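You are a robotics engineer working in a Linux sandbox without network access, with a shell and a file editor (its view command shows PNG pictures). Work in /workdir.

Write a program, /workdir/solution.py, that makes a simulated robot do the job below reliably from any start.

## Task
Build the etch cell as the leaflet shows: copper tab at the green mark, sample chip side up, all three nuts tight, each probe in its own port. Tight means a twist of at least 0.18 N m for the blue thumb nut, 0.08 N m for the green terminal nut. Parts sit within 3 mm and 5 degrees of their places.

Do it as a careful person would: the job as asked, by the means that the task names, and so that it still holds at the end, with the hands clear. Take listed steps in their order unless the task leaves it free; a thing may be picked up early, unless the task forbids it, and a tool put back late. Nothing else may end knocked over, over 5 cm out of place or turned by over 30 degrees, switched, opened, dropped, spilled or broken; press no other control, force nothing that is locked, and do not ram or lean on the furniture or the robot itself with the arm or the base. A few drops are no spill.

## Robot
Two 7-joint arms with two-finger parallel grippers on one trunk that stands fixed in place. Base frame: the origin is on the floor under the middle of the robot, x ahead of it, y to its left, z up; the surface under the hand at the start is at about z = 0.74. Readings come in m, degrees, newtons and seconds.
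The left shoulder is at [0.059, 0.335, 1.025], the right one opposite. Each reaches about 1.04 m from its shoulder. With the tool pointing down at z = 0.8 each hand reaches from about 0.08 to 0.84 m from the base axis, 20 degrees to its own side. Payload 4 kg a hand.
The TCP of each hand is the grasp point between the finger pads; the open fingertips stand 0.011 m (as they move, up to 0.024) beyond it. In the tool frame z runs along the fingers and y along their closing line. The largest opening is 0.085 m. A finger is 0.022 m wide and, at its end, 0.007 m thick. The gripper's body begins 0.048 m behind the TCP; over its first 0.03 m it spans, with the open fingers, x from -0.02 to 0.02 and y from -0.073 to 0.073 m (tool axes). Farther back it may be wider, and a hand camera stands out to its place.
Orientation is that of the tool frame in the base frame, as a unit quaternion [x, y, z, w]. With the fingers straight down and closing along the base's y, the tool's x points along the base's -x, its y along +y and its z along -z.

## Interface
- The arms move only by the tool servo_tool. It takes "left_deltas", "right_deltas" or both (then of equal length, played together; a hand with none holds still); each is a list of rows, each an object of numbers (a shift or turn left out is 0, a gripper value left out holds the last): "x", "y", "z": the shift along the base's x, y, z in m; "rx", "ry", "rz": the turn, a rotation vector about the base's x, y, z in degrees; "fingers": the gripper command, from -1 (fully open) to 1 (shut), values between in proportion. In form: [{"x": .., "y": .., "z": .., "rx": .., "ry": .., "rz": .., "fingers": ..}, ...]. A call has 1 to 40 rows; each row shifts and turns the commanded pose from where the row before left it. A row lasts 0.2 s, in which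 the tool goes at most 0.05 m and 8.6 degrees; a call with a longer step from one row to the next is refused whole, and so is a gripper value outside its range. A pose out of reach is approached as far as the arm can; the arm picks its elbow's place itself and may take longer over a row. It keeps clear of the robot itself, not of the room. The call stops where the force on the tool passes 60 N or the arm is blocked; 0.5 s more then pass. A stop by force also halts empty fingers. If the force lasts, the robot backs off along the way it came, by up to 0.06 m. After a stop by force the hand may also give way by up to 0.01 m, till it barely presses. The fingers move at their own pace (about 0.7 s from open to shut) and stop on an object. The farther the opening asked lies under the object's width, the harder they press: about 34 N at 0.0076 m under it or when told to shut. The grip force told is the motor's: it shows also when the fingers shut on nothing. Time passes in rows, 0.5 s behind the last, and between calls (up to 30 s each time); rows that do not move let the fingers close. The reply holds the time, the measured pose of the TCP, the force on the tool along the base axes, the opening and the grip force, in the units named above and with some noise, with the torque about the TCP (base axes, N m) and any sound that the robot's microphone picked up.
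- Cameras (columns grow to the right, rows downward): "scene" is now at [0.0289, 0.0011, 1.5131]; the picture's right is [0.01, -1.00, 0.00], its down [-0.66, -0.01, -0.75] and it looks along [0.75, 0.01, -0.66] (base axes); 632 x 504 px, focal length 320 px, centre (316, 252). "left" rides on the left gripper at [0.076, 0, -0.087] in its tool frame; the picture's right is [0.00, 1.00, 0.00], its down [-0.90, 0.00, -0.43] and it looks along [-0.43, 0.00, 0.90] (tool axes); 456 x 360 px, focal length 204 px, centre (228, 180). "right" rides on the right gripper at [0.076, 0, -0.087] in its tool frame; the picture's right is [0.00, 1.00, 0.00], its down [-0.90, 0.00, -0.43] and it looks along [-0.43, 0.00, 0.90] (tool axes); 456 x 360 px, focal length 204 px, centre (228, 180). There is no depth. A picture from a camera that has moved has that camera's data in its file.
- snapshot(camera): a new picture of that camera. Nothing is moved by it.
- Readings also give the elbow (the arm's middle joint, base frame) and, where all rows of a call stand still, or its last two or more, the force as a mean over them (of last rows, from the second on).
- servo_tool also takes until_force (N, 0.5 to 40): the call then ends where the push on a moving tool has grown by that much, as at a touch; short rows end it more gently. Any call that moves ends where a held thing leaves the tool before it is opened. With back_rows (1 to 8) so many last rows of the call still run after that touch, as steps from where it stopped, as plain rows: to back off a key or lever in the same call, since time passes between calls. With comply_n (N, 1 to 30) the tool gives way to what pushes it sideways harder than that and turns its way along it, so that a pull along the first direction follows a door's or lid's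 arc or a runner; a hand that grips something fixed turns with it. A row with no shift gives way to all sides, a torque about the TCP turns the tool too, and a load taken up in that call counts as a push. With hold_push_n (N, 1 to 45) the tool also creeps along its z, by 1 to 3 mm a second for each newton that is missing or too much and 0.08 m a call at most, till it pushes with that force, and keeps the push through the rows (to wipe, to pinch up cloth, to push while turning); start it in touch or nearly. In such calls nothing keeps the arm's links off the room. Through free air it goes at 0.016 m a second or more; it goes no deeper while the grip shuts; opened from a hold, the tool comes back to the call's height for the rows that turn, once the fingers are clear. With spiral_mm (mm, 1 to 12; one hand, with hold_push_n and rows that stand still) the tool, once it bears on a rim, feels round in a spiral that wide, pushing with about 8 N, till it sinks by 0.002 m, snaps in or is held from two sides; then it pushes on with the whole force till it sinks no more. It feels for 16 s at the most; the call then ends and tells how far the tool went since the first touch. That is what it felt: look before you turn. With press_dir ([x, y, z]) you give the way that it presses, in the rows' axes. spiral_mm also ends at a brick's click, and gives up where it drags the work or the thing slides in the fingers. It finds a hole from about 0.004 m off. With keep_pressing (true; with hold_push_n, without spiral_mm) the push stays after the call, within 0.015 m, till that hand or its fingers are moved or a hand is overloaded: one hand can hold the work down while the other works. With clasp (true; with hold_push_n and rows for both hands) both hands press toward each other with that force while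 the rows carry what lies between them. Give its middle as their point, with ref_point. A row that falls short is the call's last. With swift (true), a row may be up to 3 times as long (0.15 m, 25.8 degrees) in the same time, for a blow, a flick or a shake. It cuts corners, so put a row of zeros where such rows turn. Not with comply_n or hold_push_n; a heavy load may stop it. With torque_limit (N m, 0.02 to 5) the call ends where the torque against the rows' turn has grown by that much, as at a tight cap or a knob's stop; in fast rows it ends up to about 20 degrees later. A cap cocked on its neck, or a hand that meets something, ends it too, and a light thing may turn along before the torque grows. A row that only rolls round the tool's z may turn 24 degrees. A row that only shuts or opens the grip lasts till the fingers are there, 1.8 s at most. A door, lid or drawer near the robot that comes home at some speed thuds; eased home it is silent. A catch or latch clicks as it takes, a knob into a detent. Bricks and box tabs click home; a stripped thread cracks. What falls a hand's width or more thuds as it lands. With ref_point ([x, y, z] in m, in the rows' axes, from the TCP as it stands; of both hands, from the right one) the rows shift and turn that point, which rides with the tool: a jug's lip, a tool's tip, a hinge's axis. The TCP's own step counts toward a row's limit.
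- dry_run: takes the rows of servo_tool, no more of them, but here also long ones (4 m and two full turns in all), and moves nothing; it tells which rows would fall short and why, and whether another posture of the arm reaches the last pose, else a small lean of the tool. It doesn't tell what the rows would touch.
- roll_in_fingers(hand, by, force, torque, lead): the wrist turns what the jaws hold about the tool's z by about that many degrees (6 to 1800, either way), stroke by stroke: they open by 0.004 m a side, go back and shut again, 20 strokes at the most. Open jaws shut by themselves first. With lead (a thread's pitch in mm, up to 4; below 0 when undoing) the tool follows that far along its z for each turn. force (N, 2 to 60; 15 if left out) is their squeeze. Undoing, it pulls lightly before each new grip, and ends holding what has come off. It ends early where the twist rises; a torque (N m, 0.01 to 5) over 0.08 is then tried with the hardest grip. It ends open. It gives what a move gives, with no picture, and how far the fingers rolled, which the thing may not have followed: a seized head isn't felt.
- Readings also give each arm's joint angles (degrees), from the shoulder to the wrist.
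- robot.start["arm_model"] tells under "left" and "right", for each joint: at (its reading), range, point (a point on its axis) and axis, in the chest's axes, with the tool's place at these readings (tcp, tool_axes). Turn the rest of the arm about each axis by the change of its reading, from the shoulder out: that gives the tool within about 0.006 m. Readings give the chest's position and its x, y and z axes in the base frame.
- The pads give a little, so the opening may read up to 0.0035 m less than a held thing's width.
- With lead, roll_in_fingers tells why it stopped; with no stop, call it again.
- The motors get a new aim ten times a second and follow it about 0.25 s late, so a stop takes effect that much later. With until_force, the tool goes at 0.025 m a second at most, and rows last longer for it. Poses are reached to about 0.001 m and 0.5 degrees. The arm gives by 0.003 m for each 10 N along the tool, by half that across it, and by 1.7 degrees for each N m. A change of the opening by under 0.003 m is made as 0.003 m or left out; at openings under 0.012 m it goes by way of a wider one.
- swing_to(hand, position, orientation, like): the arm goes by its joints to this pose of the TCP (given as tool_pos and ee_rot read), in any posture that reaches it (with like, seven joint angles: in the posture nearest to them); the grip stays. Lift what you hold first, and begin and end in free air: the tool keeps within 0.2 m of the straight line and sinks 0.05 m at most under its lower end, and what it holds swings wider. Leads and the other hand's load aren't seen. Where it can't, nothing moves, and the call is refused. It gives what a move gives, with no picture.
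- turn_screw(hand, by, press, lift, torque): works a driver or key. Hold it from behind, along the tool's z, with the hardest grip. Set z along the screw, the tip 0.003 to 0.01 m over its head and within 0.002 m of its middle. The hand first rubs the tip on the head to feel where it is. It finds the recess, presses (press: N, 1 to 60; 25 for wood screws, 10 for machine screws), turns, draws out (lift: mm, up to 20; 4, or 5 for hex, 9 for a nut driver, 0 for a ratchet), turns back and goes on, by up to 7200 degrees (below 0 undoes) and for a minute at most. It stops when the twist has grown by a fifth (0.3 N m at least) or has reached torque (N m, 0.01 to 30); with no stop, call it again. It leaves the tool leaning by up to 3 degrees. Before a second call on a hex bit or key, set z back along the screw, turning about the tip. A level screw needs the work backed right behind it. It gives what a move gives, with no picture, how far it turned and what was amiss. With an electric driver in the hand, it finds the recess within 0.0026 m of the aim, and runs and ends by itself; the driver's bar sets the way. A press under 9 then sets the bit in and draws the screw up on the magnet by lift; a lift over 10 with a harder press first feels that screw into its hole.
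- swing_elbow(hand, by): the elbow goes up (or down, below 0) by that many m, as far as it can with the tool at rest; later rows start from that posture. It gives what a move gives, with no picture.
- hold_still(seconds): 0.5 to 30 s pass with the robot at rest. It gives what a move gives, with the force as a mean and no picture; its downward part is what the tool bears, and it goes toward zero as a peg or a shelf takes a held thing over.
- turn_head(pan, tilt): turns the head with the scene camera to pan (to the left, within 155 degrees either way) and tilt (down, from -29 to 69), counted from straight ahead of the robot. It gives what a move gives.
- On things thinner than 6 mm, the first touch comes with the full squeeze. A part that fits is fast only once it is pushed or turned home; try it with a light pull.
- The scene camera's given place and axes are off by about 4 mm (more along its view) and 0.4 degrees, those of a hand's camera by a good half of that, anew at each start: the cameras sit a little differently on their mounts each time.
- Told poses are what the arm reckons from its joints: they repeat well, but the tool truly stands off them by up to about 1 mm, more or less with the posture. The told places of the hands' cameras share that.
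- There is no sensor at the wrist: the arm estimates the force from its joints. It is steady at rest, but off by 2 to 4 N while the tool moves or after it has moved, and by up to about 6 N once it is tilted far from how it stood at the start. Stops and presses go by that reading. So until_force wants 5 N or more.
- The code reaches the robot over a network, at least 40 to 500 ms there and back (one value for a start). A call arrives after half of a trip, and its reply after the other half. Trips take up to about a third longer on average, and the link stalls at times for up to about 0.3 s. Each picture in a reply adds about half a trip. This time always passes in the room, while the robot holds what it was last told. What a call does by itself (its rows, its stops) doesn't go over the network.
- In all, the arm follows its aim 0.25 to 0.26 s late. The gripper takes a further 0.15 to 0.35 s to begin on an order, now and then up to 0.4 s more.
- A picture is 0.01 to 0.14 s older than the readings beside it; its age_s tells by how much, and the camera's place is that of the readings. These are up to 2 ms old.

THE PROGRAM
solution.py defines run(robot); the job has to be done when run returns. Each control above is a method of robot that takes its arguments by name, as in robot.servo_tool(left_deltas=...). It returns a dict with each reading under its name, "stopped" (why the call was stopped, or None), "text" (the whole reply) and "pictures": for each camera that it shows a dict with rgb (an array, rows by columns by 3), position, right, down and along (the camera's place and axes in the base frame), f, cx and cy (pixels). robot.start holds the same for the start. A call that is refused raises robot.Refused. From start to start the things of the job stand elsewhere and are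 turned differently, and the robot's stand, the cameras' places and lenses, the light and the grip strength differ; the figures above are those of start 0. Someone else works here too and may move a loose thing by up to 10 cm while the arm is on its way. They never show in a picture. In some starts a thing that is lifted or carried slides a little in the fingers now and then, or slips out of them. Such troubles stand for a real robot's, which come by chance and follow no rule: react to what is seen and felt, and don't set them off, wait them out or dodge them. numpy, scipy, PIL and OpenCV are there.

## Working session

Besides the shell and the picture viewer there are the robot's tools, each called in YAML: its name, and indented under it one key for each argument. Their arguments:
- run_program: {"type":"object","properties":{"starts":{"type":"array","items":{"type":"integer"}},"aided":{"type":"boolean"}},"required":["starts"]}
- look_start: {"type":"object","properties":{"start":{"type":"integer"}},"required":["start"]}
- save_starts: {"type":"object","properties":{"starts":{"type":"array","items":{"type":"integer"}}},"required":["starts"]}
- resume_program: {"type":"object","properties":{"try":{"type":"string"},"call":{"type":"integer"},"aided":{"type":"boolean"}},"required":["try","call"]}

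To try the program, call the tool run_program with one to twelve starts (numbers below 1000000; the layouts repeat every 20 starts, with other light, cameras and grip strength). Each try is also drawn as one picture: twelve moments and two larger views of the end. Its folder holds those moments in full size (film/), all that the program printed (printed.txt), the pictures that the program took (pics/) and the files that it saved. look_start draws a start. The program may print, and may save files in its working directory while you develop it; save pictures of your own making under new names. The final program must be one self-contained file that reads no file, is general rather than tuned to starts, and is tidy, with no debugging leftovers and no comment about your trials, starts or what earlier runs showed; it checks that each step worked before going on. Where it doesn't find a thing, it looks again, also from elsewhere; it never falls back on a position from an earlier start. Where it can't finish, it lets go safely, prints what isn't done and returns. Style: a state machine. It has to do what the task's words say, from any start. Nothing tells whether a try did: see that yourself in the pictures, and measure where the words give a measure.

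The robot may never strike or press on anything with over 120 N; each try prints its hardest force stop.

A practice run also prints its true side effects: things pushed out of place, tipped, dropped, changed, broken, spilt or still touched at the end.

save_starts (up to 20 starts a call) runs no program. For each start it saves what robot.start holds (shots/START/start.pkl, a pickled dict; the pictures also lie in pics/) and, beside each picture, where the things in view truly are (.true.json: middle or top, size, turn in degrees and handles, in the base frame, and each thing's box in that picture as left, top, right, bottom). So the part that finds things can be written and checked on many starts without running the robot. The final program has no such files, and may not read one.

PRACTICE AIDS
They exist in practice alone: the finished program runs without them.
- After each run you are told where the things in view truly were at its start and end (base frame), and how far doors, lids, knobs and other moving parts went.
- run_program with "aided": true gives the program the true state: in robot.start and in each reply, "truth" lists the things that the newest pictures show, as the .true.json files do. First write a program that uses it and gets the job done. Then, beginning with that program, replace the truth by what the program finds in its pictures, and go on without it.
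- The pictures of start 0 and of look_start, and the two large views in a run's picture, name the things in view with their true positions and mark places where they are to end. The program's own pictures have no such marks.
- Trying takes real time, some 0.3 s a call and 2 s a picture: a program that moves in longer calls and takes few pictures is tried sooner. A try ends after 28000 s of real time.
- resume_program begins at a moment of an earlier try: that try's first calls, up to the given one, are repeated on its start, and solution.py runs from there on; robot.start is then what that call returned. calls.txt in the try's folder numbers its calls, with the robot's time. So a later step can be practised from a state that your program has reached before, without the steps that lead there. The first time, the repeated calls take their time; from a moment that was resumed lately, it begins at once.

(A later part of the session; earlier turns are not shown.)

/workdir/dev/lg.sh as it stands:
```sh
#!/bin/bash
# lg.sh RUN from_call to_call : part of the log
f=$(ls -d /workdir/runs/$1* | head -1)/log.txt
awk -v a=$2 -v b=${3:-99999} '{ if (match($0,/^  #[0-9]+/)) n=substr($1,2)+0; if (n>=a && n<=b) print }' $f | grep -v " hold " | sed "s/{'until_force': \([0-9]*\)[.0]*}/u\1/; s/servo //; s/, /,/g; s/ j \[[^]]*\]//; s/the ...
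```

run_program:
  starts: [40,41,43,44,45,46,48,49,50,52,57,58]

```text
start 40: the program ran to its end; ended at 2217 s after 932 calls; force stops 0; side effects: none; picture: runs/021_start40/film.png
truly, at the start (base frame, m): etch cell base middle [0.64, -0.029, 0.779], turned -91.0 degrees; copper contact plate middle [0.571, 0.235, 0.765], turned -90.0 degrees; beige sample plate middle [0.672, 0.235, 0.761], turned -90.0 degrees; purple chip sample middle [0.525, 0.155, 0.753], turned -90.0 degrees; black seal plate middle [0.75, 0.235, 0.758], turned -90.0 degrees; white cell body middle [0.685, -0.295, 0.775], turned -90.0 degrees; orange spacer ring middle [0.597, -0.332, 0.75], turned -105.0 degrees; orange spacer ring middle [0.6, -0.379, 0.75], turned -90.0 degrees; grey cell lid middle [0.595, -0.233, 0.756], turned -90.0 degrees; red counter electrode middle [0.762, -0.317, 0.787], turned -90.0 degrees; blue reference electrode middle [0.762, -0.229, 0.787], turned -90.0 degrees; black heat probe middle [0.762, -0.361, 0.787], turned -90.0 degrees; yellow gas tube middle [0.762, -0.273, 0.787], turned -90.0 degrees; blue thumb nut middle [0.507, -0.273, 0.756], turned 14.0 degrees; blue thumb nut middle [0.535, -0.381, 0.756], turned 90.0 degrees; green terminal nut middle [0.48, 0.326, 0.75], turned -164.0 degrees
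truly, at the end (base frame, m): etch cell base middle [0.64, -0.03, 0.779], turned -91.0 degrees; copper contact plate middle [0.616, -0.03, 0.77], turned -90.0 degrees; beige sample plate middle [0.64, -0.03, 0.771], turned -90.0 degrees; white cell body middle [0.639, -0.03, 0.808], turned -90.0 degrees; grey cell lid middle [0.64, -0.03, 0.838], turned -91.0 degrees; yellow gas tube middle [0.69, -0.246, 0.755], turned -6.0 degrees; blue thumb nut middle [0.64, 0.056, 0.806], turned 18.0 degrees; blue thumb nut middle [0.639, -0.116, 0.806], turned 98.0 degrees; green terminal nut middle [0.584, -0.03, 0.774], turned -136.0 degrees; probe parts board middle [0.64, -0.296, 0.767], turned -90.0 degrees; plate parts board middle [0.64, 0.235, 0.748], turned -90.0 degrees
#764 yellow probe: it does not sit in the fingers as it should
#788 yellow probe: it does not sit in the fingers as it should
#812 yellow probe: it does not sit in the fingers as it should
#864 yellow probe: it does not sit in the fingers as it should
#888 yellow probe: it does not sit in the fingers as it should
#926 yellow probe: it does not sit in the fingers as it should
#932 Not done: yellow probe, black probe, blue probe, red probe.
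steps done 11 calls 932 real 4455 cpu 53 MB 131

start 41: the program ran to its end; ended at 2078 s after 963 calls; force stops 0; side effects: none; picture: runs/021_start41/film.png
truly, at the start (base frame, m): etch cell base middle [0.667, -0.029, 0.779], turned -89.0 degrees; copper contact plate middle [0.576, 0.301, 0.765], turned -98.0 degrees; beige sample plate middle [0.672, 0.235, 0.761], turned -90.0 degrees; purple chip sample middle [0.525, 0.155, 0.753], turned -90.0 degrees; black seal plate middle [0.75, 0.235, 0.758], turned -90.0 degrees; white cell body middle [0.685, -0.295, 0.775], turned -90.0 degrees; orange spacer ring middle [0.608, -0.341, 0.75], turned 25.0 degrees; orange spacer ring middle [0.58, -0.394, 0.75], turned -122.0 degrees; grey cell lid middle [0.595, -0.233, 0.756], turned -90.0 degrees; red counter electrode middle [0.762, -0.317, 0.787], turned -90.0 degrees; blue reference electrode middle [0.762, -0.229, 0.787], turned -90.0 degrees; black heat probe middle [0.762, -0.361, 0.787], turned -90.0 degrees; yellow gas tube middle [0.762, -0.273, 0.787], turned -90.0 degrees; blue thumb nut middle [0.535, -0.323, 0.756], turned 90.0 degrees; blue thumb nut middle [0.535, -0.381, 0.756], turned 90.0 degrees; green terminal nut middle [0.466, 0.357, 0.75], turned 79.0 degrees
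truly, at the end (base frame, m): etch cell base middle [0.667, -0.029, 0.779], turned -90.0 degrees; copper contact plate middle [0.643, -0.029, 0.77], turned -90.0 degrees; beige sample plate middle [0.666, -0.028, 0.771], turned -90.0 degrees; purple chip sample middle [0.666, -0.028, 0.771], turned -88.0 degrees; black seal plate middle [0.667, -0.029, 0.778], turned -90.0 degrees; white cell body middle [0.667, -0.029, 0.808], turned -90.0 degrees; orange spacer ring middle [0.666, 0.057, 0.795], turned 55.0 degrees; grey cell lid middle [0.668, -0.029, 0.838], turned -90.0 degrees; red counter electrode middle [0.667, 0.005, 0.839], turned -60.0 degrees; blue reference electrode middle [0.667, -0.018, 0.839], turned -45.0 degrees; black heat probe middle [0.668, -0.041, 0.839], turned -45.0 degrees; yellow gas tube middle [0.668, -0.063, 0.839], turned -45.0 degrees; blue thumb nut middle [0.666, 0.057, 0.806], turned 110.0 degrees; blue thumb nut middle [0.667, -0.115, 0.806], turned 98.0 degrees; green terminal nut middle [0.611, -0.03, 0.774], turned 141.0 degrees; probe parts board middle [0.64, -0.295, 0.767], turned -90.0 degrees
#145 purple chip sample: it is no longer where it was seen
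#155 purple chip sample: looking for it
#963 The etch cell is built.
steps done 15 calls 963 real 4146 cpu 55 MB 131

start 43: the program ran to its end; ended at 2303 s after 966 calls; force stops 0; side effects: none; picture: runs/021_start43/film.png
truly, at the start (base frame, m): etch cell base middle [0.654, -0.038, 0.779], turned -90.0 degrees; copper contact plate middle [0.572, 0.272, 0.765], turned -93.0 degrees; beige sample plate middle [0.673, 0.266, 0.761], turned -93.0 degrees; purple chip sample middle [0.521, 0.195, 0.753], turned -93.0 degrees; black seal plate middle [0.75, 0.262, 0.758], turned -93.0 degrees; white cell body middle [0.685, -0.295, 0.775], turned -90.0 degrees; orange spacer ring middle [0.487, -0.427, 0.742], turned -122.0 degrees; orange spacer ring middle [0.615, -0.367, 0.75], turned 125.0 degrees; grey cell lid middle [0.595, -0.233, 0.756], turned -90.0 degrees; red counter electrode middle [0.762, -0.317, 0.787], turned -90.0 degrees; blue reference electrode middle [0.762, -0.229, 0.787], turned -90.0 degrees; black heat probe middle [0.762, -0.361, 0.787], turned -90.0 degrees; yellow gas tube middle [0.762, -0.273, 0.787], turned -90.0 degrees; blue thumb nut middle [0.526, -0.276, 0.756], turned 67.0 degrees; blue thumb nut middle [0.535, -0.381, 0.756], turned 90.0 degrees; green terminal nut middle [0.531, 0.355, 0.756], turned 87.0 degrees
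truly, at the end (base frame, m): etch cell base middle [0.654, -0.038, 0.779], turned -90.0 degrees; copper contact plate middle [0.63, -0.038, 0.77], turned -90.0 degrees; beige sample plate middle [0.654, -0.038, 0.771], turned -90.0 degrees; purple chip sample middle [0.653, -0.038, 0.771], turned -106.0 degrees; black seal plate middle [0.655, -0.038, 0.778], turned -90.0 degrees; white cell body middle [0.654, -0.038, 0.808], turned -91.0 degrees; orange spacer ring middle [0.655, 0.047, 0.795], turned 172.0 degrees; grey cell lid middle [0.654, -0.038, 0.838], turned -91.0 degrees; red counter electrode middle [0.655, -0.004, 0.839], turned -45.0 degrees; blue reference electrode middle [0.654, -0.027, 0.839], turned -45.0 degrees; black heat probe middle [0.654, -0.05, 0.839], turned -43.0 degrees; yellow gas tube middle [0.654, -0.072, 0.839], turned -45.0 degrees; blue thumb nut middle [0.655, 0.048, 0.806], turned 94.0 degrees; blue thumb nut middle [0.654, -0.124, 0.806], turned 86.0 degrees; green terminal nut middle [0.598, -0.038, 0.774], turned -20.0 degrees; probe parts board middle [0.641, -0.296, 0.767], turned -90.0 degrees
#261 orange ring: it is no longer where it was seen
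#271 orange ring: looking for it
#814 black probe: it does not sit in the fingers as it should
#966 The etch cell is built.
steps done 15 calls 966 real 4941 cpu 51 MB 131

start 44: the program ran to its end; ended at 2139 s after 961 calls; force stops 0; side effects: none; picture: runs/021_start44/film.png
truly, at the start (base frame, m): etch cell base middle [0.644, 0.017, 0.779], turned -93.0 degrees; copper contact plate middle [0.571, 0.285, 0.765], turned -90.0 degrees; beige sample plate middle [0.672, 0.285, 0.761], turned -90.0 degrees; purple chip sample middle [0.525, 0.205, 0.753], turned -90.0 degrees; black seal plate middle [0.75, 0.285, 0.758], turned -90.0 degrees; white cell body middle [0.685, -0.245, 0.775], turned -90.0 degrees; orange spacer ring middle [0.526, -0.225, 0.75], turned -12.0 degrees; orange spacer ring middle [0.605, -0.342, 0.75], turned -146.0 degrees; grey cell lid middle [0.595, -0.183, 0.756], turned -90.0 degrees; red counter electrode middle [0.762, -0.267, 0.787], turned -90.0 degrees; blue reference electrode middle [0.762, -0.179, 0.787], turned -90.0 degrees; black heat probe middle [0.762, -0.311, 0.787], turned -90.0 degrees; yellow gas tube middle [0.762, -0.223, 0.787], turned -90.0 degrees; blue thumb nut middle [0.532, -0.302, 0.756], turned -175.0 degrees; blue thumb nut middle [0.511, -0.351, 0.756], turned 54.0 degrees; green terminal nut middle [0.687, 0.431, 0.75], turned 4.0 degrees
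truly, at the end (base frame, m): etch cell base middle [0.644, 0.017, 0.779], turned -93.0 degrees; copper contact plate middle [0.62, 0.019, 0.77], turned -93.0 degrees; beige sample plate middle [0.644, 0.017, 0.771], turned -93.0 degrees; black seal plate middle [0.644, 0.017, 0.778], turned -93.0 degrees; white cell body middle [0.644, 0.017, 0.808], turned -93.0 degrees; orange spacer ring middle [0.65, 0.103, 0.795], turned -12.0 degrees; grey cell lid middle [0.644, 0.017, 0.838], turned -94.0 degrees; blue thumb nut middle [0.649, 0.103, 0.806], turned -134.0 degrees; blue thumb nut middle [0.639, -0.069, 0.806], turned 37.0 degrees; green terminal nut middle [0.588, 0.02, 0.774], turned 159.0 degrees; plate parts board middle [0.64, 0.285, 0.748], turned -90.0 degrees; probe parts board middle [0.641, -0.245, 0.767], turned -90.0 degrees
not found in survey ['beige sample plate']
#93 beige sample plate: looking for it
#806 black probe: it does not sit in the fingers as it should
#830 black probe: it does not sit in the fingers as it should
#854 black probe: it does not sit in the fingers as it should
#906 black probe: it does not sit in the fingers as it should
#930 black probe: it does not sit in the fingers as it should
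#954 black probe: it does not sit in the fingers as it should
#961 Not done: black probe, blue probe, red probe.
steps done 12 calls 961 real 4288 cpu 60 MB 130

start 45: the program ran to its end; ended at 2313 s after 1015 calls; force stops 0; side effects: none; picture: runs/021_start45/film.png
truly, at the start (base frame, m): etch cell base middle [0.644, -0.023, 0.779], turned -95.0 degrees; copper contact plate middle [0.567, 0.264, 0.765], turned -87.0 degrees; beige sample plate middle [0.668, 0.269, 0.761], turned -87.0 degrees; purple chip sample middle [0.525, 0.182, 0.753], turned -87.0 degrees; black seal plate middle [0.746, 0.273, 0.758], turned -87.0 degrees; white cell body middle [0.685, -0.295, 0.775], turned -90.0 degrees; orange spacer ring middle [0.574, -0.312, 0.75], turned -8.0 degrees; orange spacer ring middle [0.6, -0.397, 0.75], turned -21.0 degrees; grey cell lid middle [0.595, -0.233, 0.756], turned -90.0 degrees; red counter electrode middle [0.762, -0.317, 0.787], turned -90.0 degrees; blue reference electrode middle [0.762, -0.229, 0.787], turned -90.0 degrees; black heat probe middle [0.762, -0.361, 0.787], turned -90.0 degrees; yellow gas tube middle [0.762, -0.273, 0.787], turned -90.0 degrees; blue thumb nut middle [0.48, -0.363, 0.75], turned -111.0 degrees; blue thumb nut middle [0.535, -0.381, 0.756], turned 90.0 degrees; green terminal nut middle [0.517, 0.342, 0.756], turned 93.0 degrees
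truly, at the end (base frame, m): etch cell base middle [0.644, -0.023, 0.779], turned -95.0 degrees; copper contact plate middle [0.62, -0.021, 0.77], turned -95.0 degrees; beige sample plate middle [0.644, -0.023, 0.771], turned -95.0 degrees; white cell body middle [0.644, -0.024, 0.808], turned -95.0 degrees; grey cell lid middle [0.644, -0.023, 0.838], turned -95.0 degrees; blue thumb nut middle [0.652, 0.063, 0.806], turned -46.0 degrees; blue thumb nut middle [0.635, -0.109, 0.806], turned 89.0 degrees; green terminal nut middle [0.588, -0.018, 0.774], turned -12.0 degrees; probe parts board middle [0.641, -0.296, 0.767], turned -90.0 degrees; plate parts board middle [0.636, 0.267, 0.748], turned -87.0 degrees
#277 orange ring: the right hand did not get where it was sent: stopped in row 17 (right hand): the held thing left the tool; the commanded pose is now the measured one
#284 orange ring: looking for it
#485 blue thumb nut: servo_tool was refused: row 3 steps farther than a row can; nothing moved
#860 black probe: it does not sit in the fingers as it should
#884 black probe: it does not sit in the fingers as it should
#908 black probe: it does not sit in the fingers as it should
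#960 black probe: it does not sit in the fingers as it should
#983 black probe: it does not sit in the fingers as it should
#1007 black probe: it does not sit in the fingers as it should
#1014 Not done: black probe, blue probe, red probe.
steps done 12 calls 1014 real 5093 cpu 56 MB 131

start 46: the program ran to its end; ended at 564 s after 293 calls; force stops 0; side effects: none; picture: runs/021_start46/film.png
truly, at the start (base frame, m): etch cell base middle [0.668, -0.092, 0.779], turned -90.0 degrees; copper contact plate middle [0.553, 0.298, 0.761], turned 98.0 degrees; beige sample plate middle [0.672, 0.185, 0.761], turned -90.0 degrees; purple chip sample middle [0.525, 0.105, 0.753], turned -90.0 degrees; black seal plate middle [0.75, 0.185, 0.758], turned -90.0 degrees; white cell body middle [0.685, -0.345, 0.775], turned -90.0 degrees; orange spacer ring middle [0.6, -0.373, 0.75], turned -90.0 degrees; orange spacer ring middle [0.6, -0.429, 0.75], turned -90.0 degrees; grey cell lid middle [0.595, -0.283, 0.756], turned -90.0 degrees; red counter electrode middle [0.762, -0.367, 0.787], turned -90.0 degrees; blue reference electrode middle [0.762, -0.279, 0.787], turned -90.0 degrees; black heat probe middle [0.762, -0.411, 0.787], turned -90.0 degrees; yellow gas tube middle [0.762, -0.323, 0.787], turned -90.0 degrees; blue thumb nut middle [0.515, -0.336, 0.756], turned 99.0 degrees; blue thumb nut middle [0.613, -0.527, 0.748], turned -94.0 degrees; green terminal nut middle [0.813, 0.155, 0.75], turned 78.0 degrees
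truly, at the end (base frame, m): etch cell base middle [0.668, -0.092, 0.779], turned -90.0 degrees; copper contact plate middle [0.644, -0.092, 0.77], turned -90.0 degrees; beige sample plate middle [0.668, -0.093, 0.771], turned -90.0 degrees; purple chip sample middle [0.668, -0.093, 0.771], turned -87.0 degrees; black seal plate middle [0.75, 0.185, 0.758], turned -90.0 degrees; white cell body middle [0.685, -0.345, 0.775], turned -90.0 degrees; orange spacer ring middle [0.6, -0.373, 0.75], turned -90.0 degrees; orange spacer ring middle [0.6, -0.429, 0.75], turned -90.0 degrees; grey cell lid middle [0.595, -0.283, 0.756], turned -90.0 degrees; blue thumb nut middle [0.515, -0.336, 0.756], turned 99.0 degrees; blue thumb nut middle [0.613, -0.527, 0.748], turned -94.0 degrees; probe parts board middle [0.64, -0.345, 0.767], turned -90.0 degrees
#142 beige sample plate: the left hand did not get where it was sent: stopped in row 5 (left hand): the held thing left the tool; the commanded pose is now the measured one
#229 purple chip sample: it is not seen in its seat
#236 purple chip sample: no way was found to take it
#243 purple chip sample: no way was found to take it
not found in survey ['green terminal nut']
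#278 purple chip sample: no way was found to take it
#285 purple chip sample: no way was found to take it
#292 purple chip sample: no way was found to take it
#293 Not done: purple chip sample, black seal plate, white cell body, orange ring, orange ring, blue thumb nut, blue thumb nut, green terminal nut, grey lid, yellow probe, black probe, blue probe, red probe.
steps done 2 calls 293 real 783 cpu 109 MB 131

start 48: the program ran to its end; ended at 2064 s after 964 calls; force stops 0; side effects: none; picture: runs/021_start48/film.png
truly, at the start (base frame, m): etch cell base middle [0.639, -0.025, 0.779], turned -94.0 degrees; copper contact plate middle [0.571, 0.235, 0.765], turned -90.0 degrees; beige sample plate middle [0.672, 0.235, 0.761], turned -90.0 degrees; purple chip sample middle [0.525, 0.155, 0.753], turned -90.0 degrees; black seal plate middle [0.75, 0.235, 0.758], turned -90.0 degrees; white cell body middle [0.685, -0.295, 0.775], turned -90.0 degrees; orange spacer ring middle [0.6, -0.326, 0.75], turned 32.0 degrees; grey cell lid middle [0.595, -0.233, 0.756], turned -90.0 degrees; red counter electrode middle [0.762, -0.317, 0.787], turned -90.0 degrees; blue reference electrode middle [0.762, -0.229, 0.787], turned -90.0 degrees; black heat probe middle [0.762, -0.361, 0.787], turned -90.0 degrees; yellow gas tube middle [0.762, -0.273, 0.787], turned -90.0 degrees; blue thumb nut middle [0.528, -0.369, 0.756], turned 2.0 degrees; blue thumb nut middle [0.576, -0.398, 0.756], turned -78.0 degrees; green terminal nut middle [0.48, 0.306, 0.75], turned 81.0 degrees; probe parts board middle [0.64, -0.295, 0.767], turned -90.0 degrees
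truly, at the end (base frame, m): etch cell base middle [0.639, -0.025, 0.779], turned -94.0 degrees; copper contact plate middle [0.616, -0.023, 0.77], turned -94.0 degrees; beige sample plate middle [0.639, -0.025, 0.771], turned -94.0 degrees; black seal plate middle [0.639, -0.025, 0.778], turned -94.0 degrees; white cell body middle [0.639, -0.024, 0.808], turned -94.0 degrees; orange spacer ring middle [0.645, 0.06, 0.795], turned 54.0 degrees; grey cell lid middle [0.639, -0.025, 0.838], turned -94.0 degrees; blue thumb nut middle [0.645, 0.061, 0.806], turned 11.0 degrees; blue thumb nut middle [0.633, -0.11, 0.806], turned -76.0 degrees; green terminal nut middle [0.584, -0.021, 0.774], turned 60.0 degrees; probe parts board middle [0.64, -0.294, 0.767], turned -90.0 degrees; plate parts board middle [0.64, 0.235, 0.748], turned -90.0 degrees
not found in survey ['orange ring']
#272 orange ring: it is no longer where it was seen
#282 orange ring: looking for it
#321 orange ring: looking for it
#809 yellow probe: it does not sit in the fingers as it should
#833 yellow probe: it does not sit in the fingers as it should
#857 yellow probe: it does not sit in the fingers as it should
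#909 yellow probe: it does not sit in the fingers as it should
#933 yellow probe: it does not sit in the fingers as it should
#957 yellow probe: it does not sit in the fingers as it should
#964 Not done: yellow probe, black probe, blue probe, red probe.
steps done 11 calls 964 real 4281 cpu 62 MB 131

start 49: the program ran to its end; ended at 2286 s after 1049 calls; force stops 0; side effects: none; picture: runs/021_start49/film.png
truly, at the start (base frame, m): etch cell base middle [0.65, -0.071, 0.779], turned -89.0 degrees; copper contact plate middle [0.523, 0.217, 0.76], turned 0.0 degrees; beige sample plate middle [0.667, 0.233, 0.761], turned -86.0 degrees; purple chip sample middle [0.525, 0.144, 0.753], turned -86.0 degrees; black seal plate middle [0.745, 0.238, 0.758], turned -86.0 degrees; white cell body middle [0.685, -0.345, 0.775], turned -90.0 degrees; orange spacer ring middle [0.599, -0.382, 0.75], turned 55.0 degrees; grey cell lid middle [0.595, -0.283, 0.756], turned -90.0 degrees; red counter electrode middle [0.762, -0.367, 0.787], turned -90.0 degrees; blue reference electrode middle [0.762, -0.279, 0.787], turned -90.0 degrees; black heat probe middle [0.762, -0.411, 0.787], turned -90.0 degrees; yellow gas tube middle [0.762, -0.323, 0.787], turned -90.0 degrees; blue thumb nut middle [0.535, -0.373, 0.756], turned 90.0 degrees; blue thumb nut middle [0.535, -0.431, 0.756], turned 90.0 degrees; green terminal nut middle [0.515, 0.303, 0.756], turned 94.0 degrees; probe parts board middle [0.64, -0.345, 0.767], turned -90.0 degrees
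truly, at the end (base frame, m): etch cell base middle [0.649, -0.071, 0.779], turned -89.0 degrees; copper contact plate middle [0.626, -0.071, 0.77], turned -89.0 degrees; beige sample plate middle [0.649, -0.071, 0.771], turned -89.0 degrees; purple chip sample middle [0.649, -0.07, 0.771], turned -86.0 degrees; black seal plate middle [0.65, -0.071, 0.778], turned -89.0 degrees; white cell body middle [0.649, -0.071, 0.808], turned -90.0 degrees; orange spacer ring middle [0.648, 0.014, 0.795], turned 100.0 degrees; grey cell lid middle [0.649, -0.071, 0.838], turned -89.0 degrees; blue thumb nut middle [0.648, 0.015, 0.806], turned 102.0 degrees; blue thumb nut middle [0.651, -0.157, 0.806], turned 89.0 degrees; green terminal nut middle [0.594, -0.072, 0.774], turned 75.0 degrees; probe parts board middle [0.64, -0.345, 0.767], turned -90.0 degrees; plate parts board middle [0.635, 0.231, 0.748], turned -86.0 degrees
#112 beige sample plate: the left hand did not get where it was sent: stopped in row 6 (left hand): the held thing left the tool; the commanded pose is now the measured one
#256 white cell body: the right hand did not get where it was sent: stopped in row 7 (right hand): the held thing left the tool; the commanded pose is now the measured one
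#355 orange ring: the right hand did not get where it was sent: stopped in row 19 (right hand): the held thing left the tool; the commanded pose is now the measured one
#362 orange ring: looking for it
#532 green terminal nut: the left hand did not get where it was sent: stopped in row 16 (left hand): the held thing left the tool; the commanded pose is now the measured one
#540 green terminal nut: looking for it
#813 yellow probe: it does not sit in the fingers as it should
#837 yellow probe: it does not sit in the fingers as it should
#984 red probe: it does not sit in the fingers as it should
#1049 The etch cell is built.
steps done 15 calls 1049 real 4564 cpu 56 MB 130

start 50: the program ran to its end; ended at 2153 s after 964 calls; force stops 0; side effects: none; picture: runs/021_start50/film.png
truly, at the start (base frame, m): etch cell base middle [0.687, -0.033, 0.779], turned -85.0 degrees; copper contact plate middle [0.483, 0.213, 0.76], turned 0.0 degrees; beige sample plate middle [0.672, 0.235, 0.761], turned -90.0 degrees; purple chip sample middle [0.525, 0.155, 0.753], turned -90.0 degrees; black seal plate middle [0.75, 0.235, 0.758], turned -90.0 degrees; white cell body middle [0.685, -0.295, 0.775], turned -90.0 degrees; orange spacer ring middle [0.76, -0.394, 0.75], turned 8.0 degrees; orange spacer ring middle [0.534, -0.24, 0.75], turned -158.0 degrees; grey cell lid middle [0.595, -0.233, 0.756], turned -90.0 degrees; red counter electrode middle [0.762, -0.317, 0.787], turned -90.0 degrees; blue reference electrode middle [0.762, -0.229, 0.787], turned -90.0 degrees; black heat probe middle [0.762, -0.361, 0.787], turned -90.0 degrees; yellow gas tube middle [0.762, -0.273, 0.787], turned -90.0 degrees; blue thumb nut middle [0.594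, -0.329, 0.756], turned 46.0 degrees; blue thumb nut middle [0.507, -0.371, 0.756], turned -142.0 degrees; green terminal nut middle [0.494, 0.384, 0.75], turned -171.0 degrees
truly, at the end (base frame, m): etch cell base middle [0.687, -0.033, 0.779], turned -85.0 degrees; copper contact plate middle [0.663, -0.035, 0.77], turned -85.0 degrees; beige sample plate middle [0.687, -0.033, 0.771], turned -85.0 degrees; purple chip sample middle [0.688, -0.033, 0.771], turned -88.0 degrees; black seal plate middle [0.687, -0.034, 0.778], turned -85.0 degrees; white cell body middle [0.688, -0.033, 0.808], turned -85.0 degrees; orange spacer ring middle [0.68, 0.052, 0.795], turned -143.0 degrees; grey cell lid middle [0.688, -0.034, 0.838], turned -85.0 degrees; blue thumb nut middle [0.68, 0.052, 0.806], turned 58.0 degrees; blue thumb nut middle [0.695, -0.119, 0.806], turned -126.0 degrees; green terminal nut middle [0.631, -0.038, 0.774], turned 114.0 degrees; probe parts board middle [0.64, -0.295, 0.767], turned -90.0 degrees; plate parts board middle [0.64, 0.235, 0.748], turned -90.0 degrees
#350 blue thumb nut: it is no longer where it was seen
#360 blue thumb nut: looking for it
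#964 The etch cell is built.
steps done 15 calls 964 real 4328 cpu 58 MB 131

start 52: the program ran to its end; ended at 546 s after 287 calls; force stops 0; side effects: none; picture: runs/021_start52/film.png
truly, at the start (base frame, m): etch cell base middle [0.66, -0.034, 0.779], turned -86.0 degrees; copper contact plate middle [0.571, 0.235, 0.765], turned -90.0 degrees; beige sample plate middle [0.672, 0.235, 0.761], turned -90.0 degrees; purple chip sample middle [0.525, 0.155, 0.753], turned -90.0 degrees; black seal plate middle [0.75, 0.235, 0.758], turned -90.0 degrees; white cell body middle [0.685, -0.295, 0.775], turned -90.0 degrees; orange spacer ring middle [0.67, -0.428, 0.742], turned -124.0 degrees; orange spacer ring middle [0.541, -0.248, 0.75], turned 79.0 degrees; grey cell lid middle [0.595, -0.233, 0.756], turned -90.0 degrees; red counter electrode middle [0.762, -0.317, 0.787], turned -90.0 degrees; blue reference electrode middle [0.762, -0.229, 0.787], turned -90.0 degrees; black heat probe middle [0.762, -0.361, 0.787], turned -90.0 degrees; yellow gas tube middle [0.762, -0.273, 0.787], turned -90.0 degrees; blue thumb nut middle [0.506, -0.335, 0.756], turned -87.0 degrees; blue thumb nut middle [0.484, -0.423, 0.75], turned -86.0 degrees; green terminal nut middle [0.464, 0.339, 0.75], turned 99.0 degrees
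truly, at the end (base frame, m): etch cell base middle [0.66, -0.034, 0.779], turned -86.0 degrees; copper contact plate middle [0.637, -0.035, 0.77], turned -86.0 degrees; beige sample plate middle [0.661, -0.034, 0.771], turned -86.0 degrees; purple chip sample middle [0.661, -0.034, 0.771], turned -107.0 degrees; black seal plate middle [0.739, 0.103, 0.759], turned -51.0 degrees; white cell body middle [0.685, -0.295, 0.775], turned -90.0 degrees; orange spacer ring middle [0.67, -0.428, 0.742], turned -124.0 degrees; grey cell lid middle [0.595, -0.233, 0.756], turned -90.0 degrees; blue thumb nut middle [0.506, -0.335, 0.756], turned -87.0 degrees; blue thumb nut middle [0.484, -0.423, 0.75], turned -86.0 degrees; green terminal nut middle [0.464, 0.339, 0.75], turned 99.0 degrees; probe parts board middle [0.64, -0.295, 0.767], turned -90.0 degrees; plate parts board middle [0.64, 0.235, 0.748], turned -90.0 degrees
#145 purple chip sample: it is no longer where it was seen
#155 purple chip sample: looking for it
#216 black seal plate: the left hand did not get where it was sent: stopped in row 13 (left hand): the held thing left the tool; the commanded pose is now the measured one
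#223 black seal plate: looking for it
#230 black seal plate: no way was found to take it
#237 black seal plate: no way was found to take it
#272 black seal plate: no way was found to take it
#279 black seal plate: no way was found to take it
#286 black seal plate: no way was found to take it
#287 Not done: black seal plate, white cell body, orange ring, orange ring, blue thumb nut, blue thumb nut, green terminal nut, grey lid, yellow probe, black probe, blue probe, red probe.
steps done 3 calls 287 real 697 cpu 61 MB 131

start 57: the program ran to its end; ended at 681 s after 403 calls; force stops 0; side effects: none; picture: runs/021_start57/film.png
truly, at the start (base frame, m): etch cell base middle [0.659, 0.072, 0.779], turned -85.0 degrees; copper contact plate middle [0.571, 0.349, 0.765], turned -91.0 degrees; beige sample plate middle [0.672, 0.346, 0.761], turned -91.0 degrees; purple chip sample middle [0.523, 0.27, 0.753], turned -91.0 degrees; black seal plate middle [0.75, 0.344, 0.758], turned -91.0 degrees; white cell body middle [0.685, -0.195, 0.775], turned -90.0 degrees; orange spacer ring middle [0.764, -0.292, 0.75], turned -132.0 degrees; orange spacer ring middle [0.627, -0.218, 0.75], turned -40.0 degrees; grey cell lid middle [0.595, -0.133, 0.756], turned -90.0 degrees; red counter electrode middle [0.762, -0.217, 0.787], turned -90.0 degrees; blue reference electrode middle [0.762, -0.129, 0.787], turned -90.0 degrees; black heat probe middle [0.762, -0.261, 0.787], turned -90.0 degrees; yellow gas tube middle [0.762, -0.173, 0.787], turned -90.0 degrees; blue thumb nut middle [0.517, -0.194, 0.756], turned -176.0 degrees; blue thumb nut middle [0.535, -0.281, 0.756], turned 90.0 degrees; green terminal nut middle [0.527, 0.43,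 0.756], turned 89.0 degrees
truly, at the end (base frame, m): etch cell base middle [0.659, 0.072, 0.779], turned -85.0 degrees; copper contact plate middle [0.635, 0.07, 0.77], turned -85.0 degrees; beige sample plate middle [0.659, 0.072, 0.771], turned -85.0 degrees; black seal plate middle [0.66, 0.072, 0.778], turned -85.0 degrees; white cell body middle [0.659, 0.073, 0.809], turned -85.0 degrees; grey cell lid middle [0.595, -0.133, 0.756], turned -90.0 degrees; blue thumb nut middle [0.517, -0.194, 0.756], turned -176.0 degrees; blue thumb nut middle [0.535, -0.281, 0.756], turned 90.0 degrees; green terminal nut middle [0.527, 0.43, 0.756], turned 89.0 degrees; plate parts board middle [0.64, 0.347, 0.748], turned -91.0 degrees
#309 orange ring: the fingers did not get hold of it
#319 orange ring: looking for it
#326 orange ring: no way was found to take it
#333 orange ring: no way was found to take it
#368 orange ring: no way was found to take it
#375 orange ring: looking for it
#395 orange ring: no way was found to take it
#402 orange ring: no way was found to take it
#403 Not done: orange ring, blue thumb nut, blue thumb nut, green terminal nut, grey lid, yellow probe, black probe, blue probe, red probe.
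steps done 6 calls 403 real 856 cpu 63 MB 130

start 58: the program ran to its end; ended at 2112 s after 963 calls; force stops 0; side effects: none; picture: runs/021_start58/film.png
truly, at the start (base frame, m): etch cell base middle [0.646, 0.068, 0.779], turned -93.0 degrees; copper contact plate middle [0.571, 0.335, 0.765], turned -90.0 degrees; beige sample plate middle [0.672, 0.335, 0.761], turned -90.0 degrees; purple chip sample middle [0.525, 0.255, 0.753], turned -90.0 degrees; black seal plate middle [0.75, 0.335, 0.758], turned -90.0 degrees; white cell body middle [0.685, -0.195, 0.775], turned -90.0 degrees; orange spacer ring middle [0.607, -0.233, 0.75], turned -176.0 degrees; orange spacer ring middle [0.521, -0.169, 0.75], turned 57.0 degrees; grey cell lid middle [0.595, -0.133, 0.756], turned -90.0 degrees; red counter electrode middle [0.762, -0.217, 0.787], turned -90.0 degrees; blue reference electrode middle [0.762, -0.129, 0.787], turned -90.0 degrees; black heat probe middle [0.762, -0.261, 0.787], turned -90.0 degrees; yellow gas tube middle [0.762, -0.173, 0.787], turned -90.0 degrees; blue thumb nut middle [0.536, -0.287, 0.756], turned 22.0 degrees; blue thumb nut middle [0.464, -0.315, 0.752], turned -12.0 degrees; green terminal nut middle [0.466, 0.399, 0.75], turned -78.0 degrees
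truly, at the end (base frame, m): etch cell base middle [0.646, 0.068, 0.779], turned -93.0 degrees; copper contact plate middle [0.622, 0.069, 0.77], turned -92.0 degrees; beige sample plate middle [0.646, 0.068, 0.771], turned -93.0 degrees; purple chip sample middle [0.646, 0.067, 0.771], turned -90.0 degrees; black seal plate middle [0.646, 0.068, 0.778], turned -93.0 degrees; white cell body middle [0.646, 0.068, 0.808], turned -93.0 degrees; orange spacer ring middle [0.65, 0.154, 0.795], turned 132.0 degrees; grey cell lid middle [0.646, 0.068, 0.838], turned -93.0 degrees; red counter electrode middle [0.648, 0.102, 0.839], turned -75.0 degrees; blue reference electrode middle [0.646, 0.079, 0.839], turned -59.0 degrees; black heat probe middle [0.646, 0.056, 0.839], turned -59.0 degrees; yellow gas tube middle [0.645, 0.033, 0.839], turned -59.0 degrees; blue thumb nut middle [0.65, 0.154, 0.806], turned 54.0 degrees; blue thumb nut middle [0.642, -0.018, 0.806], turned -14.0 degrees; green terminal nut middle [0.59, 0.071, 0.774], turned 165.0 degrees; plate parts board middle [0.64, 0.335, 0.748], turned -90.0 degrees
#963 The etch cell is built.
steps done 15 calls 963 real 4241 cpu 58 MB 129
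```

```bash
cd /workdir/dev; grep -h RETEST ../runs/021*/log.txt | awk '{print $2,$3,$4,$5,$6,$7,$8}' | sort | uniq -c | sort -k2,2 -k3n | cut -c1-90 | head -30; ./lg.sh 021_start40 748 766 150 | grep -v "edge base"; ./lg.sh 021_start44 793 807 150 | grep -v "edge base"
```

```text
      3 0.18 0.0 the twist at the wrist
      6 0.18 1.0 the twist at the wrist
      3 0.18 2.0 the twist at the wrist
      1 0.18 9.0 the twist at the wrist
      1 0.18 11.0 the twist at the wrist
      2 0.18 16.0 the twist at the wrist
      1 0.18 17.0 the twist at the wrist
      1 0.18 21.0 the twist at the wrist
      1 0.3 0.0 the twist at the wrist
     10 0.3 1.0 the twist at the wrist
      4 0.3 2.0 the twist at the wrist
      1 0.3 11.0 the twist at the wrist
      1 0.3 41.0 the twist at the wrist
      1 0.3 90.0 None    
  #748 t1876 r n21  pos [769.6,-269.0,906.5] F [-4.0,-0.6,0.6] open 85.1 gf 0 
  #751 t1882 r n17  pos [760.2,-263.1,905.9] F [-2.2,0.6,1.1] open 85.1 gf 0 
    round yellow probe [753,750] q0.91 [761.6 -272.8 750.0 y-89.2 t0.0] d(1.46 -1.24 0.00 | 0.0 0.0 -0.0)
    patch yellow probe [753,750] q0.94 [761.7 -273.2 750.3 y-89.2 t0.0] d(0.32 0.11 0.32 | 0.0 0.0 -0.0)
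== CHOOSE yellow probe call 753 real 4118
  #754 dry every row is in reach
== PICK yellow probe call 754 real 4119
    plan right seat grip (-1.21 0.00 -71.83 | 0.0 5.0 0.0) take [760.6 -273.5 821.8 y-149.2 t5.0] leave [638.7 -66.0 873.7 y-89.2 t5.0]
  #755 t1886 r n1  pos [760.2,-263.2,906.2] F [-1.8,0.5,1.0] open 23.9 gf 0 
  #756 t1891 r n18  pos [760.9,-273.6,854.5] F [-3.4,-0.5,2.3] open 23.9 gf 0 
    round yellow probe [758] q0.88 [762.0 -272.4 750.0 y-149.2 t0.0] d(-0.56 -0.15 0.00 | 0.0 0.0 -0.0)
  #759 t1895 r n7 u7 pos [761.1,-273.8,827.3] F [-2.6,-0.5,1.4] open 23.9 gf 0 
  #760 t1896 r n4 u7 pos [761.4,-273.8,821.9] F [-1.5,-0.1,1.1] open 23.9 gf 0 
  #761 t1898 r n1  pos [761.5,-272.5,822.2] F [-1.7,-0.4,1.1] open 14.1 gf 38 
  #762 t1900 r n7  pos [761.7,-272.1,877.6] F [-1.9,-0.5,-0.2] open 14.1 gf 38 
    edge yellow probe [764] q0.00 [761.8 -272.4 805.0 y-149.2 t0.1] d(0.00 0.00 0.00 | 0.0 0.0 -0.0)
    edge yellow probe [764] q0.00 [761.8 -272.4 805.0 y-149.2 t0.1] d(0.00 0.00 0.00 | 0.0 0.0 -0.0)
    edge yellow probe [764] q0.00 [762.1 -272.2 801.0 y-149.2 t0.1] d(0.00 0.00 0.00 | 0.0 0.0 -0.0)
    edge yellow probe [764] q0.00 [761.5 -272.6 809.0 y-149.2 t0.1] d(0.00 0.00 0.00 | 0.0 0.0 -0.0)
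    edge yellow probe [764] q0.00 [762.4 -272.0 797.0 y-149.2 t0.1] d(-0.00 -0.00 0.00 | 0.0 0.0 -0.0)
PRINT yellow probe: it does not sit in the fingers as it should
== RECOVER yellow probe call 764 real 4137
  #765 t1904 r n10  pos [761.3,-273.2,877.5] F [-1.9,-1.3,2.6] open 14.1 gf 37 
  #766 t1908 r n17 u7 pos [762.1,-273.4,828.6] F [-0.9,-2.0,2.1] open 14.1 gf 37 
  #793 t1846 r n17  pos [757.1,-301.7,922.2] F [-0.8,-1.8,-0.3] open 85.1 gf 0 
    round black probe [792,795] q0.49 [761.7 -311.6 750.0 y-90.0 t0.0] d(0.33 0.01 0.00 | 0.0 0.0 0.0)
    patch black probe [792,795] q0.39 [762.6 -311.1 740.6 y-90.0 t0.0] d(-0.49 0.97 -9.38 | 0.0 0.0 0.0)
== CHOOSE black probe call 795 real 3981
  #796 dry every row is in reach
== PICK black probe call 796 real 3982
    plan right seat grip (-1.21 0.00 -71.83 | 0.0 5.0 0.0) take [760.6 -312.2 821.8 y-150.0 t5.0] leave [642.8 3.6 873.7 y-90.0 t5.0]
  #797 t1850 r n1  pos [757.1,-301.8,922.4] F [-0.8,-1.9,-0.2] open 23.6 gf 0 
  #798 t1854 r n19  pos [760.1,-312.9,853.5] F [-0.2,-1.2,-0.1] open 23.6 gf 0 
    round black probe [800] q0.69 [763.1 -311.3 750.0 y-150.0 t0.0] d(-1.40 0.52 0.00 | 0.0 0.0 0.0)
  #801 t1858 r n7 u7 pos [760.9,-311.8,826.5] F [0.2,-1.8,-0.8] open 23.6 gf 0 
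  #802 t1859 r n4 u7 pos [761.3,-312.0,821.8] F [-1.6,0.6,0.1] open 23.6 gf 0 
  #803 t1861 r n1  pos [761.4,-312.0,822.0] F [-1.5,0.5,0.3] open 14.1 gf 33 
  #804 t1863 r n7  pos [761.7,-311.7,877.2] F [-0.1,0.7,-1.8] open 14.1 gf 32 
    edge black probe [806] q0.00 [762.8 -311.3 805.0 y-150.1 t0.1] d(-0.00 0.00 0.00 | -0.0 0.0 0.0)
    edge black probe [806] q0.00 [762.8 -311.3 805.0 y-150.1 t0.1] d(-0.00 0.00 0.00 | -0.0 0.0 0.0)
    edge black probe [806] q0.00 [763.1 -311.1 801.0 y-150.1 t0.1] d(-0.00 -0.00 -0.00 | -0.0 0.0 0.0)
    edge black probe [806] q0.00 [762.5 -311.5 809.0 y-150.1 t0.1] d(-0.00 -0.00 0.00 | -0.0 0.0 0.0)
    edge black probe [806] q0.00 [763.4 -311.0 797.0 y-150.1 t0.1] d(-0.00 -0.00 -0.00 | -0.0 0.0 0.0)
PRINT black probe: it does not sit in the fingers as it should
== RECOVER black probe call 806 real 4000
  #807 t1867 r n14  pos [761.2,-312.1,877.5] F [-0.3,-0.6,-0.8] open 14.1 gf 32 
```

```bash
cd /workdir; wc -l src/*.py dev/tail.py; ls runs | tail -30; cat dev/build.sh
```

```text
   395 src/a_model.py
   599 src/b_vision.py
   199 src/c_arm.py
   165 src/d_plan.py
   191 src/e_world.py
   486 src/f_job.py
   140 dev/tail.py
  2175 total
019_start109
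019_start110
019_start111
019_start112
019_start113
019_start114
019_start118
020_start101
020_start102
020_start104
020_start105
020_start106
020_start108
020_start110
020_start112
020_start113
020_start115
020_start118
021_start40
021_start41
021_start43
021_start44
021_start45
021_start46
021_start48
021_start49
021_start50
021_start52
021_start57
021_start58
#!/bin/bash
# build.sh dev '{"stop":["NEXT_STEP",0]}' | build.sh final
cd /workdir
if [ "$1" = dev ]; then cat src/*.py dev/tail.py > solution.py; echo "${2:-{\}}" > dev/cfg.json; else cat src/*.py > solution.py; fi
python3 -m py_compile solution.py && rm -rf __pycache__
```

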